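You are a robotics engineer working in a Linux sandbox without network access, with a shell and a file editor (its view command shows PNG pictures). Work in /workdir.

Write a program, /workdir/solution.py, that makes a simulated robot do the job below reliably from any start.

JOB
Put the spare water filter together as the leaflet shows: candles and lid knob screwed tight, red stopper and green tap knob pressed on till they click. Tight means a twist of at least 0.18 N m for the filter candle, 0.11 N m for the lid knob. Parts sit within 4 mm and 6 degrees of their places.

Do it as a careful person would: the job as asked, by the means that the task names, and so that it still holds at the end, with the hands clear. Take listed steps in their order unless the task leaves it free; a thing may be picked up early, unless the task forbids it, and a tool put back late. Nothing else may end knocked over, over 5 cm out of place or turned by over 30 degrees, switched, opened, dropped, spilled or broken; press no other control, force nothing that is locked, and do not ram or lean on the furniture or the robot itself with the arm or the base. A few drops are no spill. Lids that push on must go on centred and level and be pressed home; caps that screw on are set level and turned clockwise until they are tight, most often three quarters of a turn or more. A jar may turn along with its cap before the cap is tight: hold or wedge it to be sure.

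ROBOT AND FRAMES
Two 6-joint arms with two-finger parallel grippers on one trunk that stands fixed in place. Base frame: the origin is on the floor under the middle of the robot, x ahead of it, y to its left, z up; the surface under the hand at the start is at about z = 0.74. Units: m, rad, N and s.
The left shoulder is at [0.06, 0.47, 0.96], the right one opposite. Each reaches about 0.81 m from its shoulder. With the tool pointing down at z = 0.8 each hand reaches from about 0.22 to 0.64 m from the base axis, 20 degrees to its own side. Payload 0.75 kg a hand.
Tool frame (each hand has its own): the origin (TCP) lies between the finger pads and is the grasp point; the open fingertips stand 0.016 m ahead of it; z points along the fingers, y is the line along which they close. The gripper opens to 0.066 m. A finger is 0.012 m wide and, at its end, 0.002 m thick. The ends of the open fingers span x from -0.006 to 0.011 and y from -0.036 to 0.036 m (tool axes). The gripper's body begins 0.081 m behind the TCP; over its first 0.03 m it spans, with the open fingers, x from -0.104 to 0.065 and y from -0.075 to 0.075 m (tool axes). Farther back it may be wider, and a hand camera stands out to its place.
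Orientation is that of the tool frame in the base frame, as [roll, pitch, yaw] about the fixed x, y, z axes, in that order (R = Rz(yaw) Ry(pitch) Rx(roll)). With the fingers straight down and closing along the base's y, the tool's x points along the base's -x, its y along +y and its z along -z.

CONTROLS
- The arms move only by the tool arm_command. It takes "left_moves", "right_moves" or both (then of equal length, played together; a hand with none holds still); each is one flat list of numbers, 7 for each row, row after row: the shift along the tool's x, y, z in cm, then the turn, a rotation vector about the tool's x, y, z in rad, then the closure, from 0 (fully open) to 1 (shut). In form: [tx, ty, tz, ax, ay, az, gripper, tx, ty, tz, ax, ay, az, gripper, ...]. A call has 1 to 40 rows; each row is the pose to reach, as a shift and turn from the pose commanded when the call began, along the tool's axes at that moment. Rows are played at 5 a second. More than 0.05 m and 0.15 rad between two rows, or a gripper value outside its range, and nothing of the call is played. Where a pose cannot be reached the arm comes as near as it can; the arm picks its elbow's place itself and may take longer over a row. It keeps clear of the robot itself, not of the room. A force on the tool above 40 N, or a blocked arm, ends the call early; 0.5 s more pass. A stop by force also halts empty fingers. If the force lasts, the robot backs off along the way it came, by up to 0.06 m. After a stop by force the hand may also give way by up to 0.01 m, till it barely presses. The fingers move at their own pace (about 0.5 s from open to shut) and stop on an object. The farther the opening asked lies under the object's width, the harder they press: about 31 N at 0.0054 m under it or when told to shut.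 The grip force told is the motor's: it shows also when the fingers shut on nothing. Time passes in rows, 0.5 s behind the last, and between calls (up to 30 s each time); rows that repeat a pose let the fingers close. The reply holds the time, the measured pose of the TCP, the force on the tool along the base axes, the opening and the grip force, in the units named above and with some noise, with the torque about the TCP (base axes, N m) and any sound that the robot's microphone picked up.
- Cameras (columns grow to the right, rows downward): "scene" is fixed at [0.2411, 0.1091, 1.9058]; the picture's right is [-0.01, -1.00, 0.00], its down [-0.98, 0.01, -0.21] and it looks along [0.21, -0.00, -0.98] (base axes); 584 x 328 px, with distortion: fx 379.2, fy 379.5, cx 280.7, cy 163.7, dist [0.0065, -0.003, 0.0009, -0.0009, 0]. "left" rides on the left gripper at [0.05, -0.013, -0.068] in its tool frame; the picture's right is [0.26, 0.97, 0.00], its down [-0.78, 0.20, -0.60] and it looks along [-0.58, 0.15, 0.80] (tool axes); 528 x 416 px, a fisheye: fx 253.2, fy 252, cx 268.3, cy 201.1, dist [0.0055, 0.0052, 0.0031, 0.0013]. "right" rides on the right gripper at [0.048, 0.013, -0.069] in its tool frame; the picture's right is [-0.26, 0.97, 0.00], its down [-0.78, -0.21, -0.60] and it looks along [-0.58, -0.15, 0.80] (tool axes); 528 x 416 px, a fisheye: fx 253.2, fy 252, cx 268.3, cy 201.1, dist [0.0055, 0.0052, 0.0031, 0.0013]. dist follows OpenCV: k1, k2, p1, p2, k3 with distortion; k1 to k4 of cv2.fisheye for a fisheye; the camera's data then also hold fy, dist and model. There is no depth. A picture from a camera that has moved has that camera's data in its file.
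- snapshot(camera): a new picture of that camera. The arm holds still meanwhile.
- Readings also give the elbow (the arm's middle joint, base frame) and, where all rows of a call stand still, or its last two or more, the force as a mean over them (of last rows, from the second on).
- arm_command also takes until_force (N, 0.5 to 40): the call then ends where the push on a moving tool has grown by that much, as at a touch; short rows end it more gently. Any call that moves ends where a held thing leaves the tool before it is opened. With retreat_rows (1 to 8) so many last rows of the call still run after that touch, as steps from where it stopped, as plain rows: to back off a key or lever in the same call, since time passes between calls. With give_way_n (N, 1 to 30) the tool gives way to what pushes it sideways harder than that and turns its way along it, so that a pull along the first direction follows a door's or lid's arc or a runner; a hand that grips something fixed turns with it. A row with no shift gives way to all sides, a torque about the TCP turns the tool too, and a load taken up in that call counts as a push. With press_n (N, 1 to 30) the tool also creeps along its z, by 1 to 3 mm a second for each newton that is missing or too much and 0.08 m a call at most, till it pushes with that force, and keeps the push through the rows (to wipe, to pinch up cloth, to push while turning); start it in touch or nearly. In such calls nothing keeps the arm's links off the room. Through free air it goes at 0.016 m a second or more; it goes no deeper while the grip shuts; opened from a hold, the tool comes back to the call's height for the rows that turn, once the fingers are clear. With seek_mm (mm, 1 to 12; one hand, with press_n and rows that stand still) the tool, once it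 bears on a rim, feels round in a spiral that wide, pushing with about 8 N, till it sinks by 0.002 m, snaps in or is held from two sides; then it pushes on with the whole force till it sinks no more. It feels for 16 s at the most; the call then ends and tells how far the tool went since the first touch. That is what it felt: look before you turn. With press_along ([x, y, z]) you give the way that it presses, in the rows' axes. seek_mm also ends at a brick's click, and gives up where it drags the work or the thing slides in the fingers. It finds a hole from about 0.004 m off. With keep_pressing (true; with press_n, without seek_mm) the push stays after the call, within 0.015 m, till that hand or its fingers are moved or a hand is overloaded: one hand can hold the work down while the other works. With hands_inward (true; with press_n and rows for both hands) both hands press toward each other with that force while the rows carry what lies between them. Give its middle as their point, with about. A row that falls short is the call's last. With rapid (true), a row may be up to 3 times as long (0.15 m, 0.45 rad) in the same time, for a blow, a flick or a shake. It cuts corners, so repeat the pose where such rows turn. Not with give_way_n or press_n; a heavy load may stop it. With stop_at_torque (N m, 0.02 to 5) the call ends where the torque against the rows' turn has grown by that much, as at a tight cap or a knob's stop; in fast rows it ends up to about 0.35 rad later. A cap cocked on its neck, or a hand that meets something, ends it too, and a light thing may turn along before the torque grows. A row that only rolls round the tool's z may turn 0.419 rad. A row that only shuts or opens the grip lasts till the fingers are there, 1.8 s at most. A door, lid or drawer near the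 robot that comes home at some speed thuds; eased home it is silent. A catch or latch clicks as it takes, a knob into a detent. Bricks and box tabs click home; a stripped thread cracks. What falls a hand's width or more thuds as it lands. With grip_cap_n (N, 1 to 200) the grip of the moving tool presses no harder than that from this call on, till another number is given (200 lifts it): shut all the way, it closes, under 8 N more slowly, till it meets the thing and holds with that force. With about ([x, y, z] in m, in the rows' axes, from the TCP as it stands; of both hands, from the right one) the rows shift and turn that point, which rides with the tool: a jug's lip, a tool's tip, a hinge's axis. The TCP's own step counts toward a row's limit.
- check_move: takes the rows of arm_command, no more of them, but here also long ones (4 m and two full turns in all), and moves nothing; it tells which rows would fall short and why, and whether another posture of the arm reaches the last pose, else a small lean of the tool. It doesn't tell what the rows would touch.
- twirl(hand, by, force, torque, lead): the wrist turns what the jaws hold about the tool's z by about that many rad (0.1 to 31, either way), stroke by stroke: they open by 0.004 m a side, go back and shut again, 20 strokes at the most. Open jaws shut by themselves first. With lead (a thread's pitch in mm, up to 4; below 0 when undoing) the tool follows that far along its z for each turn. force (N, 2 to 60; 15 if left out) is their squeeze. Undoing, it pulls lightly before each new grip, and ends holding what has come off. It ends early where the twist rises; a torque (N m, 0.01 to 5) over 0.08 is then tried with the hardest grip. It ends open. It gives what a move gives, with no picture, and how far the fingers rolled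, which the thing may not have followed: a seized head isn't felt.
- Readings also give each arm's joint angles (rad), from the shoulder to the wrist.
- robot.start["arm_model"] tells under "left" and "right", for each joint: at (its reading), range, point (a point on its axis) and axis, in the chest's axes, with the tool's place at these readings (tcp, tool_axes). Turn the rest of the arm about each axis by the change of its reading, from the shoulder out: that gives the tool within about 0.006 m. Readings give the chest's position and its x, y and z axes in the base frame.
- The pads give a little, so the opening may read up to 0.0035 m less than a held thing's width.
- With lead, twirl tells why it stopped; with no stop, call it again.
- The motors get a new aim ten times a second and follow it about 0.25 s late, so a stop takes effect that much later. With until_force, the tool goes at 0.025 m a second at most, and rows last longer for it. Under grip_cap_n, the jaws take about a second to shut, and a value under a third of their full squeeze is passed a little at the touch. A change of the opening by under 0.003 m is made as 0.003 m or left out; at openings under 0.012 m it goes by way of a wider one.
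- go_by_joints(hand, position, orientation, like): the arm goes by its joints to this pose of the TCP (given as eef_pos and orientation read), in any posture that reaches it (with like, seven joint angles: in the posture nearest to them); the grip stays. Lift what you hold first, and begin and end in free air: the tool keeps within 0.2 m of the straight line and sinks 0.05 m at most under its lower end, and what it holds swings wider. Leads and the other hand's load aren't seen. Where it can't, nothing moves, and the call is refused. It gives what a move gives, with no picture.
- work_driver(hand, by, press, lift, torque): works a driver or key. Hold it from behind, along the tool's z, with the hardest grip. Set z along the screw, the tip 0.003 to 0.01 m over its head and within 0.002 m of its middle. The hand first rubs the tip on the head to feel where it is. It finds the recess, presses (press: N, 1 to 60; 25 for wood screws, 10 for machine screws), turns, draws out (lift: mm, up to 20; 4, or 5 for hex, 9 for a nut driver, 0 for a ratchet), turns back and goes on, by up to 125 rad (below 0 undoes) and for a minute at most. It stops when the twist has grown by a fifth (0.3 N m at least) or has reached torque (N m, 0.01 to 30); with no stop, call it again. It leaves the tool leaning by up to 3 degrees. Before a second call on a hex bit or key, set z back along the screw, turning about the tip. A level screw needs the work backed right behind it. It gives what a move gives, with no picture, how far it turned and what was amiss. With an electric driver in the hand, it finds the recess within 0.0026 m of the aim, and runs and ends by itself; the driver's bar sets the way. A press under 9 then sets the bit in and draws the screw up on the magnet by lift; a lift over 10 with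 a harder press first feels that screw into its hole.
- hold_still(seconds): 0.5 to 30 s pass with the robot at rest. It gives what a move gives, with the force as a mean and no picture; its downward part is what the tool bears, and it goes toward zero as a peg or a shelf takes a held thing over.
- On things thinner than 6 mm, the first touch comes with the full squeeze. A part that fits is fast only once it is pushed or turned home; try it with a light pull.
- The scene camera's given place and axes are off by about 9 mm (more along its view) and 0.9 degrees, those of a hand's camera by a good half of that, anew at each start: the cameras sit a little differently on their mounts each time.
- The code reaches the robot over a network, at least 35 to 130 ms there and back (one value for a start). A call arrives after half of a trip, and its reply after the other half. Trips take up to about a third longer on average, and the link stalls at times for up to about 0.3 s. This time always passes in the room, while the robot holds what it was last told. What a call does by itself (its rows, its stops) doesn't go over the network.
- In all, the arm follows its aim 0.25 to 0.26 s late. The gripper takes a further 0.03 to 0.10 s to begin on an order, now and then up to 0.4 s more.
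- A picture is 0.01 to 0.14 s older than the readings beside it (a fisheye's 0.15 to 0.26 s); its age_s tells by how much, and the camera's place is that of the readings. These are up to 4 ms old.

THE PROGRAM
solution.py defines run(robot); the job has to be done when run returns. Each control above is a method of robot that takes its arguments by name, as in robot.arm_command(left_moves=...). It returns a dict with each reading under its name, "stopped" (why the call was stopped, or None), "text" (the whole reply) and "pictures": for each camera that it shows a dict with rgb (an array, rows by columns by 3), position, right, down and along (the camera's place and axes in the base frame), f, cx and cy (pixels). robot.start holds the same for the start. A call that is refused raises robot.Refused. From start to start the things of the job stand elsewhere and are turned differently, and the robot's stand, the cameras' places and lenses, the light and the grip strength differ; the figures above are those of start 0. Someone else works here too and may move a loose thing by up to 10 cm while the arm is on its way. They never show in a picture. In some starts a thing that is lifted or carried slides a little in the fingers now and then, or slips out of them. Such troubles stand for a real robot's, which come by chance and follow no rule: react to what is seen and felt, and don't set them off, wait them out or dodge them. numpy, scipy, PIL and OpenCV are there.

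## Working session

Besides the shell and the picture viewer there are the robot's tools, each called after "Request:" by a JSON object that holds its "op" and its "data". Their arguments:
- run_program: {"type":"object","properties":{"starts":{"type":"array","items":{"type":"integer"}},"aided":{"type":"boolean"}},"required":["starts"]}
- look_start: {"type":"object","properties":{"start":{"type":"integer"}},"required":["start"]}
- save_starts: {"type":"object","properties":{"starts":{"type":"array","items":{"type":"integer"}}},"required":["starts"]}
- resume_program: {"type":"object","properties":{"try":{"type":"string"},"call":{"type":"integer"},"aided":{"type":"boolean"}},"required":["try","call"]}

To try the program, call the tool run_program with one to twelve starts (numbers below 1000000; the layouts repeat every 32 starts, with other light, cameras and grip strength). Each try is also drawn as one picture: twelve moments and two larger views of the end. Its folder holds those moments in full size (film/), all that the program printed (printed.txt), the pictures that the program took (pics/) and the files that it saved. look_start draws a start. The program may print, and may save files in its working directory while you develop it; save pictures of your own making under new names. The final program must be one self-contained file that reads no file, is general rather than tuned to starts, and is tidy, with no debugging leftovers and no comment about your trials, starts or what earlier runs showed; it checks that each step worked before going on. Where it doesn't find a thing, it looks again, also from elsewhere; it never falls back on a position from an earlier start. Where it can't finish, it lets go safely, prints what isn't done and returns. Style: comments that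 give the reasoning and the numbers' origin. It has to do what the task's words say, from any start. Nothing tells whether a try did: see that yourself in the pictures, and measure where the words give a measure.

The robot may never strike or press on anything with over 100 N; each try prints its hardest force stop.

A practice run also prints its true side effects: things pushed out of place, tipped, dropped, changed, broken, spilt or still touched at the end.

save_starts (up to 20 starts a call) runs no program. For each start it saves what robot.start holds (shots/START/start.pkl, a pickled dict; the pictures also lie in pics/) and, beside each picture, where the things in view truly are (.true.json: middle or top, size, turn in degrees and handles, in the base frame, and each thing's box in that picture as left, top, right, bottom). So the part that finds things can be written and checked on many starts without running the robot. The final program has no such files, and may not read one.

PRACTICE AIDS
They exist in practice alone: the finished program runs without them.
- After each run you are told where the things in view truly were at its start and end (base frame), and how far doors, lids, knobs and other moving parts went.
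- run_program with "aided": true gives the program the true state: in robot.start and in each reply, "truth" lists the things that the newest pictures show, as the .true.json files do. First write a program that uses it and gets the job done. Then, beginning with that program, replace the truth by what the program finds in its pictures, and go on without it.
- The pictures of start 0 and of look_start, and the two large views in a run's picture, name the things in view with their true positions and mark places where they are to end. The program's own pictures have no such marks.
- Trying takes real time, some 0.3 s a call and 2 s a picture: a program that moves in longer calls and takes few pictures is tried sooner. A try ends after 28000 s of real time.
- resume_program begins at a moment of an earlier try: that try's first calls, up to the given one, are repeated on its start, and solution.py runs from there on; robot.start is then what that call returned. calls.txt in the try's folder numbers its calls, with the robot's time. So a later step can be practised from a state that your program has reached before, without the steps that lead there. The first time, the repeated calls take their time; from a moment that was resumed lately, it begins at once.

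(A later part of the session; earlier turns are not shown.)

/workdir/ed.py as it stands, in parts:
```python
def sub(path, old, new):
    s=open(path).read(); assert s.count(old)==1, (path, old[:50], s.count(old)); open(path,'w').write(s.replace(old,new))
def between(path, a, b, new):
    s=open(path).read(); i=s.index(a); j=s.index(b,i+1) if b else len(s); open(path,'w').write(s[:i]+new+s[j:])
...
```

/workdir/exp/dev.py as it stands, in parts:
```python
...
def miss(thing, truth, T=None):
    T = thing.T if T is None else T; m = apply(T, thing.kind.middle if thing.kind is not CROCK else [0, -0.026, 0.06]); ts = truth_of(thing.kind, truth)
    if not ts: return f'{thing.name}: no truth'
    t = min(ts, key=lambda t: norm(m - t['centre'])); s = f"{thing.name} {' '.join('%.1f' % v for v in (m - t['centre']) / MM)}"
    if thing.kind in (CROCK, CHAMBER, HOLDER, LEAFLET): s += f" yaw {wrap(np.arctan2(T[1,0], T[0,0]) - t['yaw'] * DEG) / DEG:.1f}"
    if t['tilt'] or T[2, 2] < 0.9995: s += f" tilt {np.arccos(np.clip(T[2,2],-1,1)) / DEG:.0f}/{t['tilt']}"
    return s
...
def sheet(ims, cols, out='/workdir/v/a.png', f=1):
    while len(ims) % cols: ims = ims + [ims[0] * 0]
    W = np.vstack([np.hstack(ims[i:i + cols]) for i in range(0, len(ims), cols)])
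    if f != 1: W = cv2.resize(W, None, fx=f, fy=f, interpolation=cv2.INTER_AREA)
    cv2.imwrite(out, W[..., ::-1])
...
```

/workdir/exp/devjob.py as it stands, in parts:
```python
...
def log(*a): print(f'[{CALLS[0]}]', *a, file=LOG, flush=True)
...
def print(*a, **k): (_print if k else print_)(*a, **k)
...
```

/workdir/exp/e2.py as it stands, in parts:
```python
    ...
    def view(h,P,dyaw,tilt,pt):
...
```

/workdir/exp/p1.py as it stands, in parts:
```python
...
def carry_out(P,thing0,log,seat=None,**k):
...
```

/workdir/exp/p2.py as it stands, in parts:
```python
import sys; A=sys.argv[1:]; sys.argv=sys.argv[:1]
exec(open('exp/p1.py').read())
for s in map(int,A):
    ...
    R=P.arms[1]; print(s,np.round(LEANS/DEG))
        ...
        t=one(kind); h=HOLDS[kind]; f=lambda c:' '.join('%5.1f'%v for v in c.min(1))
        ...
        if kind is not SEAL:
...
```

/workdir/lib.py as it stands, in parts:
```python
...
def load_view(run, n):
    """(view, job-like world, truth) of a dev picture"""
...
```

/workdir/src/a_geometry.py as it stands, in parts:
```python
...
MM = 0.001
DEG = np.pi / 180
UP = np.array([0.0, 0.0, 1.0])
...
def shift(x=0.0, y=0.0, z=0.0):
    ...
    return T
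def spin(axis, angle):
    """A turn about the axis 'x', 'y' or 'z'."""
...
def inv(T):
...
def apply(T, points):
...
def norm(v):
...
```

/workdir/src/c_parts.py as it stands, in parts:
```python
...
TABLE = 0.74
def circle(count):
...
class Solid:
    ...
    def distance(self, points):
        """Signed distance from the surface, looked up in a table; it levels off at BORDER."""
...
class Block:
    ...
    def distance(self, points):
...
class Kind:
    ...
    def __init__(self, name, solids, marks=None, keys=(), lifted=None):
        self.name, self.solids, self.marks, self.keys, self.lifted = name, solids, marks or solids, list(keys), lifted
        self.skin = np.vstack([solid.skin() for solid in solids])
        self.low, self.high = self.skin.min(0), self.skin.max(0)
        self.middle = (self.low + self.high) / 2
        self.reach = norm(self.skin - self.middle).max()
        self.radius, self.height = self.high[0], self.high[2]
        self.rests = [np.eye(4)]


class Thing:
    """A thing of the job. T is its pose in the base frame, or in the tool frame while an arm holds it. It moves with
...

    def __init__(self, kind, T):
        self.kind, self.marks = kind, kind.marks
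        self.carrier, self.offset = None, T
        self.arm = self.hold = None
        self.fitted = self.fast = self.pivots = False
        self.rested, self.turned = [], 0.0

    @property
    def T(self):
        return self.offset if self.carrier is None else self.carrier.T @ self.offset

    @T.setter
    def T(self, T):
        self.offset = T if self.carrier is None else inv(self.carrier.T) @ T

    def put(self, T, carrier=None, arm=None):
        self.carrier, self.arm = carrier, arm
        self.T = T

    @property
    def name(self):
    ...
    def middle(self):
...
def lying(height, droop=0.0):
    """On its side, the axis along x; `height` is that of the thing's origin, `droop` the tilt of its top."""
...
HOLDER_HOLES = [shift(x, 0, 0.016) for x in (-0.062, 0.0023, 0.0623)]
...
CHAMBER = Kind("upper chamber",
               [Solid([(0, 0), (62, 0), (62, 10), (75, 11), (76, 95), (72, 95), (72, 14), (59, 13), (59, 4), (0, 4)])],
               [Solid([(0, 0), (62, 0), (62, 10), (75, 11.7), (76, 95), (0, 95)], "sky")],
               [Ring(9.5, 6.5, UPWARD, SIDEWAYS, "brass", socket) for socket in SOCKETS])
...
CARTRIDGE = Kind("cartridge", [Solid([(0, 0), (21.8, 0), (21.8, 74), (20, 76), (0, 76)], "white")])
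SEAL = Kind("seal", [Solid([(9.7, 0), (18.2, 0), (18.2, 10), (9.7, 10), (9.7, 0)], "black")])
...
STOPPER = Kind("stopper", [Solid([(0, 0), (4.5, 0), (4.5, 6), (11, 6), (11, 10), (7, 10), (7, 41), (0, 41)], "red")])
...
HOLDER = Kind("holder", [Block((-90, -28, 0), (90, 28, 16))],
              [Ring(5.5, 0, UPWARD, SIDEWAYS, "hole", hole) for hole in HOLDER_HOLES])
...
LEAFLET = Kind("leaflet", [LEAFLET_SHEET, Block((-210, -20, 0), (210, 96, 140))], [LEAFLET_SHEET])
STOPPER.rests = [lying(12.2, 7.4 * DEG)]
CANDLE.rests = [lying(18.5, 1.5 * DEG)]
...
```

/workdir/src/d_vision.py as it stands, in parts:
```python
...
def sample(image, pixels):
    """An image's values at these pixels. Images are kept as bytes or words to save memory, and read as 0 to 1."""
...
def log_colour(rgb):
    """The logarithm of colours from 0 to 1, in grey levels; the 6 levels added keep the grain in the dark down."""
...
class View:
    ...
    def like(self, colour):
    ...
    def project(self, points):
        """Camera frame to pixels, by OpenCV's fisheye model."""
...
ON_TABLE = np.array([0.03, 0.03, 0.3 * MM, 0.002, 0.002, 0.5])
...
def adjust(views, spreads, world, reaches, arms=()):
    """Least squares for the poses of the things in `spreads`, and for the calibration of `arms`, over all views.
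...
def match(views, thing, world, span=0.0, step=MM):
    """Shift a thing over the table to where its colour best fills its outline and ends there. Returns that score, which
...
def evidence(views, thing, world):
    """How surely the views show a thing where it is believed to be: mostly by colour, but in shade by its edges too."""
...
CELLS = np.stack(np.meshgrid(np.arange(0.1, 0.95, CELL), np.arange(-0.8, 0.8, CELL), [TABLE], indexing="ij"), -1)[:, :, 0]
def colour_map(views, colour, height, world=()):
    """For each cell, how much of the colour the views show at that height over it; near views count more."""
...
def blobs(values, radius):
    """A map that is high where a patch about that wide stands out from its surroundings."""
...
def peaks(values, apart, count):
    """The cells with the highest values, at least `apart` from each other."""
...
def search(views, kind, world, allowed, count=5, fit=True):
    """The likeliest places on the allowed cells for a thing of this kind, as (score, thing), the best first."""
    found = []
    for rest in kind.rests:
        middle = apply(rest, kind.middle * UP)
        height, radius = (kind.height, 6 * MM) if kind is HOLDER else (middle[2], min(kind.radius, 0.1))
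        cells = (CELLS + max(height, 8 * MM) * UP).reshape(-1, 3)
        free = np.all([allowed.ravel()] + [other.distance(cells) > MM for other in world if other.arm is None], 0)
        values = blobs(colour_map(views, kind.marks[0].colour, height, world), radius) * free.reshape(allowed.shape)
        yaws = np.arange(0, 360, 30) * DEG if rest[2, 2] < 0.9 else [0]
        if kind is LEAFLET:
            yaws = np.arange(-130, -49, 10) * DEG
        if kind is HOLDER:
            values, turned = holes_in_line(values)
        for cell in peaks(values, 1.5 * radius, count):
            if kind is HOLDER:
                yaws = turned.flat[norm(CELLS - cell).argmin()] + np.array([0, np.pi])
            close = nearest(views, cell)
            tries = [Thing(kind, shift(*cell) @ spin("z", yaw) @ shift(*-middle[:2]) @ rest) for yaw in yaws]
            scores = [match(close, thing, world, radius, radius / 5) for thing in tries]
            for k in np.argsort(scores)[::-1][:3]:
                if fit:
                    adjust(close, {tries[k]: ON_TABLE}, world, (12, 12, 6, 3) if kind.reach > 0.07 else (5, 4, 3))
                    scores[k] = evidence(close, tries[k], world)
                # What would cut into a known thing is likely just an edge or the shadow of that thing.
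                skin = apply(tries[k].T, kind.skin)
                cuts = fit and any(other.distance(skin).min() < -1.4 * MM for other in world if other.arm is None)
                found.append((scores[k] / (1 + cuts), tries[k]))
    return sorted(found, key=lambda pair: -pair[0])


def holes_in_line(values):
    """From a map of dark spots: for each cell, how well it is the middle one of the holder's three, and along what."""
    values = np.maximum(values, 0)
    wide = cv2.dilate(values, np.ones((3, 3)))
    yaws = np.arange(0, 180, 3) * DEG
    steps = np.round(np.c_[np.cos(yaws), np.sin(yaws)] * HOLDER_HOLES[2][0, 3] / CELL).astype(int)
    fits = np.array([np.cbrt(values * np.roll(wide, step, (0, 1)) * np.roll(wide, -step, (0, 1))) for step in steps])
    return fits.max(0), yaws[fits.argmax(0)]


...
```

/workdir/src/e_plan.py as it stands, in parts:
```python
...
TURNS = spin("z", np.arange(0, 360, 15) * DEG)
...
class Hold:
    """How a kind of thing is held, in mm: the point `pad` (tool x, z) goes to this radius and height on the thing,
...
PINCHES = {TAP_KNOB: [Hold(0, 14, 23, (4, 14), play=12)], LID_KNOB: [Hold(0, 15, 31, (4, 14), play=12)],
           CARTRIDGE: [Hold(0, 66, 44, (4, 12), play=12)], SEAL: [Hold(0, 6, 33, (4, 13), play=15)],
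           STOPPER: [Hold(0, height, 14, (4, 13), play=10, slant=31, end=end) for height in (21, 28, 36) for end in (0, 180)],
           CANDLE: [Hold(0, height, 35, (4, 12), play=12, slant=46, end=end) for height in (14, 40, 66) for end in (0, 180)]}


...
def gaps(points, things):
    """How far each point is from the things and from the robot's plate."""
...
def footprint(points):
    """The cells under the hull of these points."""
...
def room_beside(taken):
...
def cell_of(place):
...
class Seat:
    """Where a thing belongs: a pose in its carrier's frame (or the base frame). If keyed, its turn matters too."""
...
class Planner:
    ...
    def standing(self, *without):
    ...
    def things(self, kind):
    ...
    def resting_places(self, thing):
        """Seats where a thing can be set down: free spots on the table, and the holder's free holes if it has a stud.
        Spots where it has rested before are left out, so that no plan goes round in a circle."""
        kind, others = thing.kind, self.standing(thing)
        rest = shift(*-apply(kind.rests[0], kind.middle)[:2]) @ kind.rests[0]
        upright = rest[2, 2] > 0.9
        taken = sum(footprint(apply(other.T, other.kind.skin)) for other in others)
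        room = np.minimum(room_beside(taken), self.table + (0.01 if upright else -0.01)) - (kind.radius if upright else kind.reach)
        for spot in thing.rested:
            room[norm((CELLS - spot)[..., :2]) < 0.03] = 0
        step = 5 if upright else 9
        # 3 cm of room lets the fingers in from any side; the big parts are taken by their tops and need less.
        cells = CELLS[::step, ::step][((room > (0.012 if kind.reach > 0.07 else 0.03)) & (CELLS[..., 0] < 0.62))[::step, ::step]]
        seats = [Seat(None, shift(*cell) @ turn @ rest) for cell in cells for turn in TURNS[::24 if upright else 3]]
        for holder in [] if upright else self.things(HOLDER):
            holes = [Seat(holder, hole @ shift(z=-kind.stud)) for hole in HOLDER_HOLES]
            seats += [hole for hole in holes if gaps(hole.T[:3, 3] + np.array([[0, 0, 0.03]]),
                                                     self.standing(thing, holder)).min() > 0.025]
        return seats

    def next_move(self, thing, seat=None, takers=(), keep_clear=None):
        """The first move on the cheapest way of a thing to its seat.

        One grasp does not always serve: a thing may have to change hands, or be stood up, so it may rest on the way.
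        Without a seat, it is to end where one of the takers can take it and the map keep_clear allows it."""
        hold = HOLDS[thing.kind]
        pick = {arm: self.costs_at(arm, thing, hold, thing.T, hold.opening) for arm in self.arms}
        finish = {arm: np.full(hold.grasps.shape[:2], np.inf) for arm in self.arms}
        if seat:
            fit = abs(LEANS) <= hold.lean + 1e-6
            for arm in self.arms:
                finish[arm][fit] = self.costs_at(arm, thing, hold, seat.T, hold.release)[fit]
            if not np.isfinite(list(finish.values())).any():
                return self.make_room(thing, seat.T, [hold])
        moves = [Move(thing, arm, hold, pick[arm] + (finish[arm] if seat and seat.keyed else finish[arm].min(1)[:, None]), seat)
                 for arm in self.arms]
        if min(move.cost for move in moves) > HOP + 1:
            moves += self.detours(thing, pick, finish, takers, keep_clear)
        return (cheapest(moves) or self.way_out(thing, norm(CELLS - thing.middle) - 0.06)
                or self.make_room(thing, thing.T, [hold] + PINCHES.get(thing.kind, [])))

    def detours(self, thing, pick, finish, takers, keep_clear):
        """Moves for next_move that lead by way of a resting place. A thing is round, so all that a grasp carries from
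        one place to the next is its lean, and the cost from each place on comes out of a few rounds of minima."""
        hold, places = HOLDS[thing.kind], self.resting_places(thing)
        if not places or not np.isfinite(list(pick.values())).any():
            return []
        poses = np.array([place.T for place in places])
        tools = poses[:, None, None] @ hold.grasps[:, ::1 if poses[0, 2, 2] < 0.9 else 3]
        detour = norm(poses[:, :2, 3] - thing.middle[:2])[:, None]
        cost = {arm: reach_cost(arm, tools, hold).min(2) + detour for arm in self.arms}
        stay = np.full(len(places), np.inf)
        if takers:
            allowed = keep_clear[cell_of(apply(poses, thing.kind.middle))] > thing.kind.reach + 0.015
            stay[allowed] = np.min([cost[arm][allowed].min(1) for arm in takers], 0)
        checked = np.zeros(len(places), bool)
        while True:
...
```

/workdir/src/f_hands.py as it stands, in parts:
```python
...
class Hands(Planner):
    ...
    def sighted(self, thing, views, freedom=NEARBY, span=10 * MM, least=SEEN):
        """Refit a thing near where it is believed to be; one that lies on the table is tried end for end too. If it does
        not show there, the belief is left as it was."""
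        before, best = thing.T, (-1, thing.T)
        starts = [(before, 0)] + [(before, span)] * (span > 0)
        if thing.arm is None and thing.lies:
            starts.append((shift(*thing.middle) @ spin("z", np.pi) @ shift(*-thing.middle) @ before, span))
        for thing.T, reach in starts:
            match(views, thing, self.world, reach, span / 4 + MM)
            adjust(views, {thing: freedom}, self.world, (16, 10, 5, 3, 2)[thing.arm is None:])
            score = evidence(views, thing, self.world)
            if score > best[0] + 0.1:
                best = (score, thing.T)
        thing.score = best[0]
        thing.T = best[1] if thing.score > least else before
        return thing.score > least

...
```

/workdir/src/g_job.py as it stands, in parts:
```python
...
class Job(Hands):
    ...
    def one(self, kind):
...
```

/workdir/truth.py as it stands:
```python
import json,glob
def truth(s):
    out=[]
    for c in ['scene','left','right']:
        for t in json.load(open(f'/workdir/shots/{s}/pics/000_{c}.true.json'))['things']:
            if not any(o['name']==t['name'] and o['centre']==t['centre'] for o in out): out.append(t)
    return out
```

```bash
cd /workdir && cat > exp/c2.py <<'E'
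from lib import *
import re
CARTRIDGE.rests=[np.eye(4), lying(21.8)]
run='112'
L=open(f'runs/030_start{run}/log.txt').read()
m=re.search(r'\[(\d+)\] VIEWS cartridge (.*)',L); n=int(m.group(1)); t=eval(m.group(2))
ns=[int(f[-8:-4]) for f in sorted(glob.glob(f'runs/030_start{run}/view_*.pkl')) if int(f[-8:-4])<=n][-3:]
vs=[load_view(f'030_start{run}',k) for k in ns]; job=vs[-1][1]; views=[v[0] for v in vs]
for v in views: v.arm=[a for a in job.arms if a.side==v.arm.side][0]
others=[o for o in job.world if o.kind is not CARTRIDGE]
c=np.array(t['centre']); print('table',job.table[cell_of(c)])
for col in ('white','stone','cream'):
    print(col, blobs(colour_map(views,col,0.022,others),0.022)[cell_of(c)])
    CARTRIDGE.marks[0].colour=col
    th=Thing(CARTRIDGE,shift(*c[:2],TABLE)@spin('z',(t['yaw']+90)*DEG)@shift(-0.038)@lying(21.8))
    print(match(views,th,others,0.01,0.002)); adjust(views,{th:ON_TABLE},others,(5,4,3)); print(evidence(views,th,others),miss(th,[t]))
sheet([np.dstack([v.like(col)]*3) for col in ('white','stone') for v in views],3)
E
python3 exp/c2.py
```

```text
table 0.044000003
white 0.55144143
0.5651546377166761
0.6637173046945111 cartridge -4.5 4.0 -0.1 tilt 90/90
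stone 0.6261347
0.5981670631598063
0.7114776187186018 cartridge -4.6 3.9 -0.0 tilt 90/90
cream 0.20746931
0.21002748206126173
0.22840103326457808 cartridge -4.5 4.1 0.0 tilt 90/90
```

```bash
cd /workdir && cat >> exp/c2.py <<'E'
CARTRIDGE.marks[0].colour='white'
allowed=(job.table>5*MM)&(norm(CELLS-c*[1,1,0]-TABLE*UP)<0.2)
for s,th in search(views,CARTRIDGE,others,allowed)[:14]: print(round(s,2),th.lies,th.middle)
print([(o.name,o.middle.round(3)) for o in others])
E
python3 exp/c2.py
```

```text
table 0.044000003
white 0.55144143
0.5651546377166761
0.6637173046945111 cartridge -4.5 4.0 -0.1 tilt 90/90
stone 0.6261347
0.5981670631598063
0.7114776187186018 cartridge -4.6 3.9 -0.0 tilt 90/90
cream 0.20746931
0.21002748206126173
0.22840103326457808 cartridge -4.5 4.1 0.0 tilt 90/90
0.38 True [0.1667 0.541  0.7617]
0.38 True [0.1667 0.5392 0.7617]
0.37 True [0.1665 0.5828 0.7617]
0.29 True [0.2274 0.3745 0.7618]
0.28 True [0.2275 0.3757 0.7618]
0.28 True [0.2272 0.376  0.7618]
0.24 True [0.2265 0.377  0.7618]
0.24 True [0.2267 0.3767 0.7619]
0.24 True [0.2256 0.365  0.7618]
0.23 True [0.228  0.3776 0.7618]
0.21 True [0.225  0.3654 0.7617]
0.2 True [0.2246 0.3658 0.7617]
0.16 True [0.1906 0.3934 0.7618]
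0.14 True [0.1943 0.3841 0.7617]
[('collar', array([0.526, 0.287, 0.75 ])), ('lid', array([0.322, 0.201, 0.762])), ('upper chamber', array([ 0.546, -0.207,  0.788])), ('crock', array([ 0.41 , -0.023,  0.8  ])), ('leaflet', array([0.765, 0.12 , 0.872])), ('candle', array([ 0.473, -0.397,  0.757])), ('candle', array([ 0.665, -0.37 ,  0.757])), ('tap knob', array([ 0.345, -0.176,  0.75 ])), ('stopper', array([ 0.426, -0.301,  0.749])), ('seal', array([ 0.259, -0.179,  0.745])), ('seal', array([ 0.397, -0.311,  0.745])), ('lid knob', array([0.36 , 0.364, 0.751])), ('holder', array([ 0.319, -0.333,  0.748]))]
```

```bash
cd /workdir && cat >> exp/c2.py <<'E'
for s,th in search(views,CARTRIDGE,others,allowed)[3:8]:
    print(s,evidence(views,th,others),np.arctan2(th.T[1,2],th.T[0,2])/DEG,[(o.name,o.distance(apply(th.T,th.kind.skin)).min()) for o in others if o.distance(apply(th.T,th.kind.skin)).min()<0.01])
cell=peaks(blobs(colour_map(views,'white',0.022,others),0.022)*allowed,0.033,5); print(cell)
cell=min(cell,key=lambda p:norm(p-c))
for yaw in range(0,360,30):
    th=Thing(CARTRIDGE,shift(*cell)@spin('z',yaw*DEG)@shift(-0.038)@lying(21.8)); s=match(views,th,others,0.0218,0.0218/5); adjust(views,{th:ON_TABLE},others,(5,4,3)); print(yaw,round(s,2),th.middle,round(np.arctan2(th.T[1,2],th.T[0,2])/DEG),round(evidence(views,th,others),2))
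E
python3 exp/c2.py | tail -19
```

```text
[('collar', array([0.526, 0.287, 0.75 ])), ('lid', array([0.322, 0.201, 0.762])), ('upper chamber', array([ 0.546, -0.207,  0.788])), ('crock', array([ 0.41 , -0.023,  0.8  ])), ('leaflet', array([0.765, 0.12 , 0.872])), ('candle', array([ 0.473, -0.397,  0.757])), ('candle', array([ 0.665, -0.37 ,  0.757])), ('tap knob', array([ 0.345, -0.176,  0.75 ])), ('stopper', array([ 0.426, -0.301,  0.749])), ('seal', array([ 0.259, -0.179,  0.745])), ('seal', array([ 0.397, -0.311,  0.745])), ('lid knob', array([0.36 , 0.364, 0.751])), ('holder', array([ 0.319, -0.333,  0.748]))]
0.2924586153859026 0.2788052285468706 -25.96334521550785 []
0.28391211877956163 0.2767635470013292 -27.154109912129037 []
0.2765749353183451 0.27423480704432524 152.74106544791695 []
0.24379455099047995 0.23387014927316443 152.15455631629715 []
0.2406590757183194 0.23392934474151797 -27.188974100497713 []
[array([0.248, 0.364, 0.74 ]), array([0.192, 0.38 , 0.74 ]), array([0.192, 0.564, 0.74 ]), array([0.216, 0.352, 0.74 ]), array([0.192, 0.528, 0.74 ])]
0 0.31 [0.2256 0.365  0.7618] -1 0.24
30 0.17 [0.23   0.3543 0.7617] 29 0.03
60 0.23 [0.2351 0.3487 0.7618] 62 0.12
90 0.19 [0.2423 0.3461 0.7618] 86 0.09
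120 0.18 [0.2258 0.3736 0.7618] 121 0.07
150 0.35 [0.2265 0.377  0.7618] 152 0.24
180 0.28 [0.2251 0.365  0.7618] 178 0.22
210 0.17 [0.2257 0.3548 0.7618] -150 0.02
240 0.23 [0.256  0.383  0.7617] -119 0.1
270 0.18 [0.2414 0.3461 0.7618] -96 0.1
300 0.19 [0.2389 0.3863 0.7618] -60 0.05
330 0.35 [0.2267 0.3767 0.7619] -27 0.24
```

```bash
cd /workdir && cat ed.py && cat > /tmp/e.py <<'E'
from ed import *
sub(C,'''STOPPER.rests = [lying''','''CARTRIDGE.rests.append(lying(21.8))  # it tips over easily if it slips
STOPPER.rests = [lying''')
sub(C,'''    @property
    def root(self):''','''    @property
    def end_for_end(self):
        return shift(*self.middle) @ spin("z", np.pi) @ shift(*-self.middle) @ self.T

    @property
    def root(self):''')
sub(H,'''starts.append((shift(*thing.middle) @ spin("z", np.pi) @ shift(*-thing.middle) @ before, span))''','''starts.append((thing.end_for_end, span))''')
sub(D,'''        cells = (CELLS + max(height, 8 * MM) * UP).reshape(-1, 3)
        free = np.all([allowed.ravel()] + [other.distance(cells) > MM for other in world if other.arm is None], 0)
        values = blobs(colour_map(views, kind.marks[0].colour, height, world), radius) * free.reshape(allowed.shape)
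        yaws = np.arange(0, 360, 30) * DEG if rest[2, 2] < 0.9 else [0]
''','''        free = gaps(CELLS + max(height, 8 * MM) * UP, [other for other in world if other.arm is None]) > MM
        values = blobs(colour_map(views, kind.marks[0].colour, height, world), radius) * free * allowed
        yaws = np.arange(12) * (15 if kind is CARTRIDGE else 30) * DEG if rest[2, 2] < 0.9 else [0]
''')
sub(D,'''                    scores[k] = evidence(close, tries[k], world)
''','''                    scores[k] = evidence(close, tries[k], world)
                if kind is CARTRIDGE and tries[k].lies:
                    tries[k].T = min((tries[k].T, tries[k].end_for_end), key=lambda T: speckle(close, T))
''')
sub(D,'''def holes_in_line(values):''','''def speckle(views, T):
    """How much the brightness varies over a lying cartridge, 13 mm from its foot. This tells its ends apart: the plain
    band is 15 mm wide at the foot but 11 mm at the top, and speckled windows lie between them."""
    ring = apply(T, circle(120) * CARTRIDGE.radius + 13 * MM * UP)
    tones = np.array([log_colour(sample(view.rgb, view.project(apply(inv(view.camera), ring)))).mean(1) for view in views])
    return abs(tones - np.roll(tones, 1, 1))[:, ring[:, 2] > TABLE + 1.6 * CARTRIDGE.radius].sum()


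def holes_in_line(values):''')
E
python3 /tmp/e.py; sed -i 's/^CARTRIDGE.rests=.*//' exp/c1.py; python3 exp/c1.py | cut -c1-250; cat exp/s3.py
```

```text
def sub(path, old, new):
    s=open(path).read(); assert s.count(old)==1, (path, old[:50], s.count(old)); open(path,'w').write(s.replace(old,new))
def between(path, a, b, new):
    s=open(path).read(); i=s.index(a); j=s.index(b,i+1) if b else len(s); open(path,'w').write(s[:i]+new+s[j:])
A,B,C,D,P,H,J=['/workdir/src/'+n+'.py' for n in ('a_geometry','b_arm','c_parts','d_vision','e_plan','f_hands','g_job')]
105 [(np.float64(0.82), np.True_), (np.float64(0.82), np.True_), (np.float64(0.56), np.True_), (np.float64(0.52), np.True_), (np.float64(0.47), np.True_), (np.float64(0.37), np.True_)] cartridge -2.0 4.9 -0.1 tilt 90/90 179.09053074486374 -91.0
    4:0.9 6:0.8 8:0.8 10:0.8 12:0.8 14:0.8 16:3.8 18:9.7 58:7.2 60:5.4 62:4.6 64:3.9 66:1.6 68:1.1 70:1.1 72:1.0
107 [(np.float64(0.94), np.True_), (np.float64(0.94), np.True_), (np.float64(0.94), np.True_), (np.float64(0.94), np.True_), (np.float64(0.3), np.True_), (np.float64(0.3), np.True_)] cartridge -3.1 -0.7 -0.0 tilt 90/90 158.6603185943832 69.0
    4:1.6 6:1.5 8:1.3 10:1.3 12:1.5 14:1.8 16:11.3 18:13.7 58:10.5 60:8.0 62:10.1 64:6.3 66:1.4 68:1.4 70:1.5 72:1.8
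109 [(np.float64(0.85), np.True_), (np.float64(0.84), np.True_), (np.float64(0.84), np.True_), (np.float64(0.62), np.True_), (np.float64(0.32), np.True_), (np.float64(0.31), np.False_)] cartridge 3.9 -2.2 0.2 tilt 90/90 160.17870239651884 -110.0
    4:1.7 6:1.8 8:1.8 10:1.8 12:1.8 14:2.3 16:7.0 18:11.3 58:6.8 60:5.3 62:4.9 64:3.0 66:1.7 68:1.6 70:1.7 72:1.9
112 [(np.float64(0.67), np.True_), (np.float64(0.66), np.True_), (np.float64(0.66), np.True_), (np.float64(0.4), np.True_), (np.float64(0.38), np.True_), (np.float64(0.37), np.True_)] cartridge -4.4 4.0 -0.1 tilt 90/90 163.95243513953068 74.0
    4:1.4 6:1.5 8:1.7 10:1.8 12:1.9 14:2.4 16:9.4 18:14.4 58:12.3 60:8.6 62:8.6 64:7.8 66:3.0 68:2.6 70:2.8 72:2.9
116 [(np.float64(0.74), np.True_), (np.float64(0.74), np.True_), (np.float64(0.42), np.True_), (np.float64(0.36), np.True_), (np.float64(0.33), np.True_), (np.float64(0.33), np.True_)] cartridge 1.7 3.8 0.1 tilt 90/90 -178.87130358953468 -89.0
    4:1.7 6:1.7 8:1.7 10:1.7 12:1.8 14:1.7 16:6.9 18:13.0 58:7.7 60:4.6 62:4.8 64:5.6 66:2.5 68:1.8 70:2.0 72:2.4
import sys,time
exec(open('/workdir/lib.py').read())
for run in sys.argv[1:]:
    t0=time.time()
    if run.startswith('010'):
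        arms,views,tt=load_survey(run); arms=list(arms.values())
        from truth import truth as T_
        tt=T_(int(run.split('start')[1])%32)
    else:
        job,views,tt=survey_of(run); arms=job.arms
    world,missing,table=first_sight(views,arms)
    R=[]
    for t in world:
        m=apply(t.T,t.kind.middle if t.kind is not CROCK else [0,-.026,.06]); ts=truth_of(t.kind,tt)
        if ts: R.append((t,m,min((np.array(u['centre']) for u in ts),key=lambda c:norm(m-c))))
    d=np.array([m-c for t,m,c in R]); c=np.array([c for t,m,c in R]); c0=c-c.mean(0); d-=np.median(d,0)
    w=np.clip((c0[:,0]*d[:,1]-c0[:,1]*d[:,0]).sum()/(c0[:,:2]**2).sum(),-.02,.02); d-=w*np.c_[-c0[:,1],c0[:,0],0*c0[:,0]]; e=norm(d-np.median(d,0))/MM
    print(run,f'{time.time()-t0:.0f}s median {np.median(e):.1f}',[k.name for k in missing],[(r[0].name,round(x,1)) for r,x in zip(R,e) if x>2.5], miss([t for t in world if t.kind is CROCK][0],tt).split('yaw')[1],flush=True)
    print('    dirs',[(t.name[:4],round(float(wrap(np.arctan2(t.T[1,2],t.T[0,2])-min(truth_of(t.kind,tt),key=lambda u:norm(t.middle-u['centre']))['yaw']*DEG-np.pi/2)/DEG))) for t in world if t.lies and t.kind in (CANDLE,STOPPER)],flush=True)
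```

```bash
cd /workdir && nproc && cat pall.sh pk.sh && cat exp/p1.py | head -80
```

```text
2
#!/bin/bash
cd /workdir; export OMP_NUM_THREADS=1 OPENBLAS_NUM_THREADS=1; (python3 exp/p1.py $(seq 0 2 31) > v/o1.txt &  python3 exp/p1.py $(seq 1 2 31) > v/o2.txt; wait); sort -n v/o1.txt v/o2.txt | sed 's/([0-9.,-]*)/T/g; s/site([^)]*)//; s/0>0//g' > v/o.txt
#!/bin/bash
# pk.sh run "thing in carrier" [n]: the first n pecks of each insertion
for d in runs/$1_start*; do grep -E "next_move|lower .*\| $2|let_go.*$2" $d/log.txt | sed -E 's/\[[0-9]+\] +lower ([-0-9.]+) F ([-0-9]+) held [a-z ]+ ([-0-9.]+ [-0-9.]+ [-0-9.]+).*: ([-0-9. ]+) tilt ([0-9]+).*/h\1 ez \3 @\4 t\5/; s/ez [-0-9.]+ [-0-9.]+ /e/; s/.*let_go.*: ([-0-9. ]+) tilt ([0-9]+).*/=> \1 t\2/' | awk -v N=${3:-3} -v S=${d##*start} '/next_move/{if(n)print S" n="n":"o; n=0;o="";next} /^=>/{o=o" "$0;next} {n++; if(n<=N) o=o" | "$0} END{if(n)print S" n="n":"o}'; done
exec(open('lib.py').read()); import time,sys,os,traceback
from truth import truth
def fake(s):
    class Rb: pass
    rb=Rb(); rb.start=pickle.load(open(f'shots/{s}/start.pkl','rb')); link=Link(rb)
    class FA(Arm):
        q=property(lambda self:self._q if hasattr(self,'_q') else PARK); width=property(lambda self:getattr(self,'_w',0.066))
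    P=Planner([FA(link,'left'),FA(link,'right')]); tt=truth(s)
    for t in tt:
        if t['name'] not in NAMES: continue
        th=from_truth(t)
        if th.kind in (CANDLE,STOPPER):
            r=th.kind.rests[0]; th.T=shift(*t['centre'][:2],TABLE)@spin('z',t['yaw']*DEG+np.pi/2)@shift(*-apply(r,th.kind.middle)[:2])@r
        P.world.append(th)
    hx=P.things(HOLDER)[0].T[0,3]; edge=min([0.19,0.24,0.29],key=lambda e:abs(hx-0.13-e))
    if s in (9,23): edge={9:0.19,23:0.24}[s]
    hy=P.things(HOLDER)[0].T[1,3] if s!=23 else -0.385; P.table=np.maximum(np.minimum(CELLS[...,0]-edge,0.65-abs(CELLS[...,1]-hy-0.337)),0)
    return P
def go(P,arm,T,log):
    for o in P.arms:
        if o is not arm: o._q=PARK
    up,ac,dn=P.route(arm,T); arm._q=arm.ik(T)
    if len(ac)>1: log.append('via')
def carry_out(P,thing0,log,seat=None,**k):
    for n in range(7):
        m=P.next_move(thing0,seat,**k); thing=m.thing
        arm,tool,target,hold=m.arm,m.tool,m.target,m.hold; arm._w=hold.opening; thing.hold=hold
        go(P,arm,shift(z=0.05)@tool if np.isfinite(arm.strain(arm.ik(shift(z=0.05)@tool))) else shift(z=0.03)@tool,log); arm._q=arm.ik(tool); arm._w=hold.width
        thing.put(inv(tool)@thing.T,arm=arm); arm.held=thing
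        t2=P.seating_turn(arm,target); T=t2.T@inv(thing.T); go(P,arm,shift(z=0.025)@T,log); arm._q=arm.ik(T)
        thing.put(t2.T,target.carrier); arm.held=None; arm._w=hold.release; thing.fitted=target is seat; thing.rested.append(thing.middle)
        log.append(f"{thing.name[:5] if n==0 or thing is not thing0 else ''}{'*' if hold is not HOLDS[thing.kind] else ''}{arm.side[0].upper()}{lean_of(tool)/DEG:.0f}>{lean_of(T)/DEG:.0f}"+('' if target is seat else 'H' if target.carrier else '(%.2f,%.2f)'%tuple(thing.middle[:2]))+(f'c{m.cost:.0f}' if m.cost>15 else ''))
        if target is seat or seat is None: return
    raise Trouble('loop')
def whole(s):
    global P
    P=fake(s); log=[]; t0=time.time(); one=lambda k:P.things(k)[0]
    try:
        crock=one(CROCK); site=P.choose_site(crock); log.append('site(%.2f,%.2f|%.2f,%.2f)'%(*site[:2],*[norm((site-a.shoulder)[:2]) for a in P.arms])); room=P.swept(crock,site)
        for n in range(14):
            w=P.in_the_way(crock,site)
            if not w: break
            carry_out(P,w[0][0],log,takers=w[0][1],keep_clear=w[0][2])
        for n in range(4):
            if norm((crock.T[:3,3]-site)[:2])<0.005: break
            m,leg=P.drag_leg(crock,site); arm,tool=m.arm,m.tool; crock.T=shift(*leg)@crock.T; log.append(f'drag{arm.side[0]}{lean_of(tool)/DEG:.0f}:{norm(leg):.2f}')
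        ch=one(CHAMBER)
        for t,seat in [(one(TAP_KNOB),Seat(crock,PEG)),*[(t,Seat(crock,shift(z=.022))) for t in P.things(CARTRIDGE)],(one(COLLAR),Seat(crock,shift(z=.112))),(ch,Seat(crock,shift(z=.1217),True)),
            (one(STOPPER),Seat(ch,STOPPER_HOLE@shift(z=.0038))),*[(t,Seat(ch,k@shift(z=.003))) for t,k in zip(P.things(SEAL),SOCKETS)],*[(t,Seat(ch,k@shift(z=.004))) for t,k in zip(P.things(CANDLE),SOCKETS)],
            (one(LID),Seat(ch,shift(z=.087))),*[(t,Seat(one(LID),shift(z=.034))) for t in P.things(LID_KNOB)]]:
            carry_out(P,t,log,seat)
    except Exception as e: log.append(f'!!! {type(e).__name__} {e} '+traceback.format_exc().split('\n')[-4][-60:])
    print(s,f'{time.time()-t0:.0f}s',' '.join(log),flush=True)
for s in map(int,sys.argv[1:]): whole(s)
```

```bash
cd /workdir && (ls -d runs/010_* runs/022_* runs/028_* runs/029_* runs/030_* | xargs -n1 basename | OMP_NUM_THREADS=1 OPENBLAS_NUM_THREADS=1 timeout 560 xargs -P 4 -n 3 python3 exp/s3.py > v/s3.txt 2>&1; grep -v dirs v/s3.txt | cut -c1-170; grep dirs v/s3.txt | grep -E "1[0-9][0-9]\)")
```

```text
010_start0 64s median 1.2 [] [('candle', np.float64(2.9))]  1.0
010_start3 66s median 0.7 [] []  -0.0
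Traceback (most recent call last):
  File "/workdir/exp/s3.py", line 6, in <module>
    arms,views,tt=load_survey(run); arms=list(arms.values())
                  ~~~~~~~~~~~^^^^^
  File "<string>", line 2289, in load_survey
FileNotFoundError: [Errno 2] No such file or directory: '/workdir/runs/010_start6/log.pkl'
010_start17 66s median 0.9 [] []  -0.6
010_start8 66s median 0.9 [] []  -0.4
010_start24 60s median 1.0 [] []  0.2
Traceback (most recent call last):
  File "/workdir/exp/s3.py", line 6, in <module>
    arms,views,tt=load_survey(run); arms=list(arms.values())
                  ~~~~~~~~~~~^^^^^
  File "<string>", line 2289, in load_survey
FileNotFoundError: [Errno 2] No such file or directory: '/workdir/runs/010_start29/log.pkl'
010_start10 65s median 1.2 [] []  0.0
022_start14 66s median 1.1 [] []  0.5
022_start3 66s median 0.7 [] []  0.0
028_start108 64s median 0.9 [] []  -0.1
010_start13 64s median 0.8 [] []  -0.5
022_start29 63s median 1.1 [] []  0.6
022_start8 62s median 1.0 [] []  -0.4
028_start111 56s median 0.8 [] []  -0.5
028_start115 55s median 0.9 [] []  0.9
028_start125 56s median 1.0 [] []  0.7
028_start104 56s median 1.0 [] [('leaflet', np.float64(2.6))]  -0.4
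028_start118 55s median 0.9 [] []  1.1
028_start113 59s median 0.8 [] []  -0.6
028_start96 60s median 0.7 [] [('candle', np.float64(2.6))]  0.8
029_start100 60s median 0.8 [] []  -0.1
028_start122 60s median 0.8 [] []  0.8
029_start103 63s median 0.7 [] [('stopper', np.float64(6.4))]  0.5
028_start99 60s median 0.9 [] []  -0.1
029_start101 59s median 1.2 [] []  0.1
029_start118 60s median 0.9 [] []  1.1
029_start105 61s median 1.2 [] []  -0.1
029_start102 61s median 0.6 [] []  0.2
029_start99 62s median 0.9 [] []  -0.0
029_start97 57s median 1.0 [] [('lid knob', np.float64(2.5))]  -0.3
030_start107 55s median 1.0 [] []  -0.3
030_start105 58s median 1.2 [] []  -0.0
029_start115 61s median 0.8 [] []  0.9
029_start98 56s median 1.1 [] []  0.3
030_start109 53s median 1.1 [] []  -0.4
030_start106 52s median 0.8 [] []  0.3
030_start112 52s median 0.8 [] []  -0.1
    dirs [('cand', -5), ('cand', -7), ('stop', -155)]
    dirs [('cand', -5), ('cand', -6), ('stop', -153)]
    dirs [('cand', -6), ('cand', -4), ('stop', -154)]
    dirs [('cand', -5), ('cand', -7), ('stop', -154)]
    dirs [('cand', -3), ('cand', -6), ('stop', -154)]
    dirs [('cand', -5), ('cand', -6), ('stop', -155)]
    dirs [('cand', -5), ('cand', -5), ('stop', -154)]
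    dirs [('cand', -5), ('cand', -5), ('stop', -154)]
    dirs [('cand', -5), ('cand', -6), ('stop', 145)]
    dirs [('cand', -6), ('cand', -5), ('stop', -155)]
    dirs [('cand', -5), ('cand', -5), ('stop', -154)]
    dirs [('cand', -3), ('cand', -6), ('stop', -153)]
    dirs [('cand', -5), ('cand', -4), ('stop', -174)]
```

```bash
cd /workdir && python3 - <<'E'
s=open('exp/p1.py').read()
a=s.index("        ch=one(CHAMBER)"); b=s.index("    except Exception")
s=s[:a]+'''        log.clear(); rng=np.random.default_rng(s); c=one(CARTRIDGE); p0=c.middle.copy()
        for k in range(3):
            for _ in range(200):
                p=p0+rng.random()*(site-p0)+rng.normal(0,0.05,3); c.put(shift(*p[:2],TABLE)@spin('z',rng.random()*6.28)@shift(-.038)@CARTRIDGE.rests[1]); c.fitted=False; c.rested=[]
                if gaps(apply(c.T,c.kind.skin),P.standing(c)).min()>0 and P.table[cell_of(p)]>0.02: break
            log.append('|| (%.2f,%.2f)'%tuple(p[:2]))
            try: carry_out(P,c,log,Seat(crock,shift(z=.022)))
            except (Trouble,Mishap) as e: log.append(f'!!! {e}'); [setattr(a,'held',None) for a in P.arms]
'''+s[b:]
open('exp/p2.py','w').write(s)
E
export OMP_NUM_THREADS=1 OPENBLAS_NUM_THREADS=1; (python3 exp/p2.py 0 2 4 6 8 10 > v/o1.txt & python3 exp/p2.py 1 3 5 7 9 11 > v/o2.txt; wait); cat v/o1.txt v/o2.txt
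```

```text
0 17s || (0.39,0.16) cartr*L30>60(0.50,0.14) L10>10 || (0.45,0.04) !!! no way was found to take the cartridge where it has to go || (0.36,0.22) cartrL45>45(0.36,0.20) L10>10
2 9s || (0.45,0.07) cartrL40>50(0.44,0.06) L10>10 || (0.47,-0.12) !!! no way was found to take the cartridge where it has to go || (0.51,0.35) cartrL45>45(0.50,0.36) L10>10
4 31s || (0.31,0.07) lidL0>0(0.30,0.24) lidL0>0(0.34,0.24) lidL0>0(0.34,0.28) lidL0>0(0.36,0.32) lidL0>0(0.38,0.36) collaL0>0(0.52,0.24) collaL0>0(0.56,0.24) !!! loop || (0.34,0.09) cartrL45>45(0.30,0.06) R0>0 || (0.33,0.10) collaL0>0(0.56,0.20) collaL0>0(0.52,0.20) collaL0>0(0.48,0.20) collaL0>0(0.50,0.16) collaL0>0(0.50,0.12) collaL0>0(0.54,0.12) collaL0>0(0.54,0.08) !!! loop
6 6s || (0.50,0.02) !!! no way was found to take the cartridge where it has to go || (0.47,0.34) cartrL40>50(0.24,-0.00) R0>0 || (0.43,0.40) cartrL40>50(0.24,-0.00) R0>0
8 31s || (0.45,0.21) cartrL40>50(0.44,0.24) L10>10 || (0.42,-0.00) collaL0>0(0.50,0.16) lidL0>0(0.30,0.12) !!! no way was found to take the cartridge where it has to go || (0.45,0.02) collaL0>0(0.50,0.22) lidL0>0(0.30,0.16) collaL0>0(0.50,0.26) lidL0>0(0.34,0.16) lidL0>0(0.32,0.20) lidL0>0(0.32,0.24) collaL0>0(0.50,0.30) !!! loop
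10 20s || (0.35,0.31) cartr*L45>45(0.40,0.42) L0>0 || (0.28,0.25) lidL0>0(0.46,0.30) lidL0>0(0.46,0.34) lidL0>0(0.50,0.34) lidL0>0(0.54,0.34) lidL0>0(0.58,0.34) collaL0>0(0.58,0.16) collaL0>0(0.54,0.16) !!! loop || (0.31,0.24) cartrL45>45(0.32,0.24) L0>0
1 17s || (0.44,-0.02) cartrL45>45(0.48,-0.04) R5>5 || (0.45,0.00) cartrL40>50(0.48,-0.06) R0>0 || (0.55,0.32) collaL0>0(0.58,0.14) collaL0>0(0.54,0.14) collaL0>0(0.54,0.10) collaL0>0(0.54,0.06) lidL0>0(0.36,0.16) lidL0>0(0.36,0.12) collaL0>0(0.52,0.02) !!! loop
3 31s || (0.43,0.32) collaL0>0(0.50,0.10) lidL0>0(0.30,0.14) lidL0>0(0.30,0.18) lidL0>0(0.30,0.22) lidL0>0(0.28,0.26) lidL5>5(0.28,0.30) lidL5>5(0.28,0.34) !!! loop || (0.28,0.15) cartrL40>50(0.28,0.14) L0>0 || (0.30,0.10) collaL0>0(0.50,0.06) collaL0>0(0.50,0.02) collaL0>0(0.54,0.04) collaL0>0(0.54,0.08) collaL0>0(0.54,0.12) collaL0>0(0.54,0.16) collaL0>0(0.50,0.16) !!! loop
5 39s || (0.33,0.29) lidL0>0(0.32,0.12) lidL0>0(0.38,0.10) lidL0>0(0.42,0.08) lidL0>0(0.48,0.36) lidL0>0(0.52,0.36) lidL0>0(0.52,0.40) lidL0>0(0.56,0.40) !!! loop || (0.39,0.14) cartrL45>45(0.30,0.06) R0>0 || (0.30,0.04) collaL0>0(0.56,0.20) collaL0>0(0.52,0.20) collaL0>0(0.48,0.20) collaL0>0(0.48,0.16) collaL0>0(0.44,0.16) collaL0>0(0.44,0.20) collaL0>0(0.44,0.24) !!! loop
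7 8s || (0.45,0.03) cartrL40>50(0.34,0.04) R0>0 || (0.40,0.02) !!! no way was found to take the cartridge where it has to go || (0.38,0.05) lidL0>0(0.42,0.22) !!! no way was found to take the cartridge where it has to go
9 7s || (0.43,0.42) cartrL45>45(0.44,0.42) L10>10 || (0.41,0.06) !!! no way was found to take the cartridge where it has to go || (0.43,0.04) !!! no way was found to take the cartridge where it has to go
11 10s || (0.56,0.27) cartr*L30>60(0.60,0.38) L20>20 || (0.45,0.15) cartrL45>45(0.46,-0.04) R0>0 || (0.52,0.25) cartrL45>45(0.46,-0.04) R0>0
```

```bash
cd /workdir && cat > /tmp/e.py <<'E'
from ed import *
between(P,'''        kind, others = thing.kind, self.standing(thing)
        rest = shift''','''    def next_move(''','''        kind, seats = thing.kind, []
        free = room_beside(sum(footprint(apply(other.T, other.kind.skin)) for other in self.standing(thing)))
        for spot in thing.rested:
            free[norm((CELLS - spot)[..., :2]) < 0.03] = 0
        for rest in kind.rests if thing.lies else kind.rests[:1]:
            rest, upright = shift(*-apply(rest, kind.middle)[:2]) @ rest, rest[2, 2] > 0.9
            room = np.minimum(free, self.table + (0.01 if upright else -0.01)) - (kind.radius if upright else kind.reach)
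            # 3 cm of room lets the fingers in from any side; the big parts are taken by their tops and need less.
            roomy = (room > (0.012 if kind.reach > 0.07 else 0.03)) & (CELLS[..., 0] < 0.62)
            grid = (slice(None, None, 9 if thing.lies else 5),) * 2
            seats += [Seat(None, shift(*cell) @ turn @ rest) for cell in CELLS[grid][roomy[grid]]
                      for turn in TURNS[::24 if upright else 3]]
        for holder in self.things(HOLDER) if kind.stud else []:
            holes = [Seat(holder, hole @ shift(z=-kind.stud)) for hole in HOLDER_HOLES]
            seats += [hole for hole in holes if gaps(hole.T[:3, 3] + np.array([[0, 0, 0.03]]),
                                                     self.standing(thing, holder)).min() > 0.025]
        return seats

''')
sub(P,"hold.grasps[:, ::1 if poses[0, 2, 2] < 0.9 else 3]","hold.grasps[:, ::1 if poses[:, 2, 2].min() < 0.9 else 3]")
sub(C,"        self.rests = [np.eye(4)]\n","        self.rests, self.stud = [np.eye(4)], 0.0  # how it comes to rest on the table; how deep it goes into the holder\n")
E
python3 /tmp/e.py; grep -n "thing.lies\|\.lies" src/*.py
```

```text
src/d_vision.py:401:                if kind is CARTRIDGE and tries[k].lies:
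src/e_plan.py:194:        for rest in kind.rests if thing.lies else kind.rests[:1]:
src/e_plan.py:199:            grid = (slice(None, None, 9 if thing.lies else 5),) * 2
src/f_hands.py:122:        if thing.arm is None and thing.lies:
src/f_hands.py:233:        thing.pivots = thing.lies or thing.kind.reach > 0.07
```

```bash
cd /workdir && sed -i 's/grid = (slice(None, None, 9 if thing.lies else 5),) \* 2/grid = (slice(None, None, 5 if upright else 9),) * 2/' src/e_plan.py && export OMP_NUM_THREADS=1 OPENBLAS_NUM_THREADS=1; (python3 exp/p2.py 0 2 4 6 8 10 > v/o1.txt & python3 exp/p2.py 1 3 5 7 9 11 > v/o2.txt; wait); cat v/o1.txt v/o2.txt
```

```text
0 20s || (0.39,0.16) cartrL0>0(0.42,0.17) L45>45(0.42,0.14) L10>10 || (0.45,0.04) !!! no way was found to take the cartridge where it has to go || (0.36,0.22) cartrL45>45(0.36,0.20) L10>10
2 11s || (0.45,0.07) cartrL40>50(0.44,0.06) L10>10 || (0.47,-0.12) !!! no way was found to take the cartridge where it has to go || (0.51,0.35) cartrL45>45(0.50,0.36) L10>10
4 18s || (0.31,0.07) cartr*L15>15(0.46,0.06) L0>5(0.50,0.06) L40>50(0.50,0.10) L10>10 || (0.34,0.26) cartr*L0>0(0.39,0.39) L45>45(0.40,0.36) L10>10 || (0.40,0.12) cartrL40>50(0.42,0.12) L10>10
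6 9s || (0.50,0.02) !!! no way was found to take the cartridge where it has to go || (0.47,0.34) cartrL40>50(0.46,-0.02) R5>5 || (0.43,0.40) cartrL40>50(0.24,-0.00) R0>0
8 21s || (0.45,0.21) cartrL40>50(0.44,0.24) L10>10 || (0.42,-0.00) collaL0>0(0.50,0.16) lidL0>0(0.30,0.12) !!! no way was found to take the cartridge where it has to go || (0.45,0.02) cartrL0>0(0.39,0.28) L45>45(0.42,0.28) L10>10
10 20s || (0.35,0.31) cartrL0>0(0.42,0.32) L45>45(0.40,0.34) L0>0 || (0.28,0.25) cartr*L0>0(0.35,0.35) L40>50(0.38,0.34) L0>0 || (0.25,0.29) cartrL0>0(0.42,0.32) L45>45(0.40,0.34) L0>0
1 13s || (0.44,-0.02) cartrL45>45(0.48,-0.04) R5>5 || (0.45,0.00) cartrL40>50(0.48,-0.06) R0>0 || (0.55,0.32) cartrL0>0(0.57,0.35) L45>45(0.58,0.38) L10>10
3 23s || (0.43,0.32) cartrL0>0(0.42,0.35) L45>45(0.44,0.38) L0>0 || (0.41,0.08) cartrL0>5(0.46,0.03) L40>50(0.44,0.06) L0>0 || (0.29,0.26) cartrL0>0(0.39,0.32) L45>45(0.42,0.32) L0>0
5 12s || (0.33,0.29) cartrL0>0(0.39,0.32) L45>45(0.42,0.32) L10>10 || (0.30,0.04) cartrL15>15(0.46,0.03) L40>50(0.48,-0.06) R0>0 || (0.43,0.03) !!! no way was found to take the cartridge where it has to go
7 9s || (0.45,0.03) cartrL40>50(0.34,0.04) R0>0 || (0.40,0.02) !!! no way was found to take the cartridge where it has to go || (0.38,0.05) lidL0>0(0.42,0.22) !!! no way was found to take the cartridge where it has to go
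9 8s || (0.43,0.42) cartrL45>45(0.44,0.42) L10>10 || (0.41,0.06) !!! no way was found to take the cartridge where it has to go || (0.43,0.04) !!! no way was found to take the cartridge where it has to go
11 14s || (0.56,0.27) cartrL0>0(0.53,0.24) L45>45(0.46,-0.04) R0>0 || (0.45,0.15) cartrL45>45(0.46,-0.04) R0>0 || (0.52,0.25) cartrL45>45(0.46,-0.04) R0>0
```

```bash
cd /workdir && cat > /tmp/e.py <<'E'
from ed import *
sub(P,'''           CARTRIDGE: [Hold(0, 66, 44, (4, 12), play=12)], SEAL: [Hold(0, 6, 33, (4, 13), play=15)],
''','''           SEAL: [Hold(0, 6, 33, (4, 13), play=15)],
           CARTRIDGE: [Hold(0, height, 44, (4, 12), play=12, slant=slant, end=end)
                       for height, slant, end in ((66, 8, 0), (60, 46, 0), (16, 46, 180))],
''')
E
python3 /tmp/e.py; export OMP_NUM_THREADS=1 OPENBLAS_NUM_THREADS=1; (python3 exp/p2.py 0 2 6 8 > v/o1.txt & python3 exp/p2.py 5 7 9 > v/o2.txt; wait); cat v/o1.txt v/o2.txt
```

```text
0 25s || (0.39,0.16) cartrL0>0(0.42,0.17) L45>45(0.42,0.14) L10>10 || (0.45,0.04) cartr*L30>0(0.46,0.17) L45>45(0.46,0.14) L10>10 || (0.36,0.22) cartrL45>45(0.36,0.20) L10>10
2 17s || (0.45,0.07) cartrL40>50(0.44,0.06) L10>10 || (0.47,-0.12) cartr*R15>0(0.60,-0.55) R0>0(0.60,-0.58) R45>45(0.60,-0.62) R0>0 || (0.51,0.35) cartrL45>45(0.50,0.36) L10>10
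6 17s || (0.50,0.02) cartr*L15>0(0.39,0.35) L0>0(0.42,0.39) L45>45(0.24,-0.00) R0>0 || (0.47,0.34) cartrL40>50(0.46,-0.02) R5>5 || (0.43,0.40) cartrL40>50(0.24,-0.00) R0>0
8 24s || (0.45,0.21) cartrL40>50(0.44,0.24) L10>10 || (0.42,-0.00) cartr*L30>0(0.42,0.24) L45>45(0.40,0.22) L10>10 || (0.51,0.26) cartrL40>50(0.52,0.26) L10>10
5 18s || (0.33,0.29) cartrL0>0(0.39,0.32) L45>45(0.42,0.32) L10>10 || (0.30,0.04) cartrL15>15(0.46,0.03) L40>50(0.48,-0.06) R0>0 || (0.43,0.03) cartr*L15>0(0.42,0.35) L45>45(0.44,0.38) L10>10
7 16s || (0.45,0.03) cartrL40>50(0.34,0.04) R0>0 || (0.40,0.02) cartr*L21>15(0.53,0.32) L40>50(0.34,0.04) R0>0 || (0.38,0.05) cartr*L15>0(0.53,0.32) L40>50(0.34,0.04) R0>0
9 19s || (0.43,0.42) cartrL45>45(0.44,0.42) L10>10 || (0.41,0.06) cartr*L0>0(0.42,0.35) L45>45(0.44,0.38) L10>10 || (0.43,0.04) cartr*L0>0(0.42,0.35) L45>45(0.44,0.38) L10>10
```

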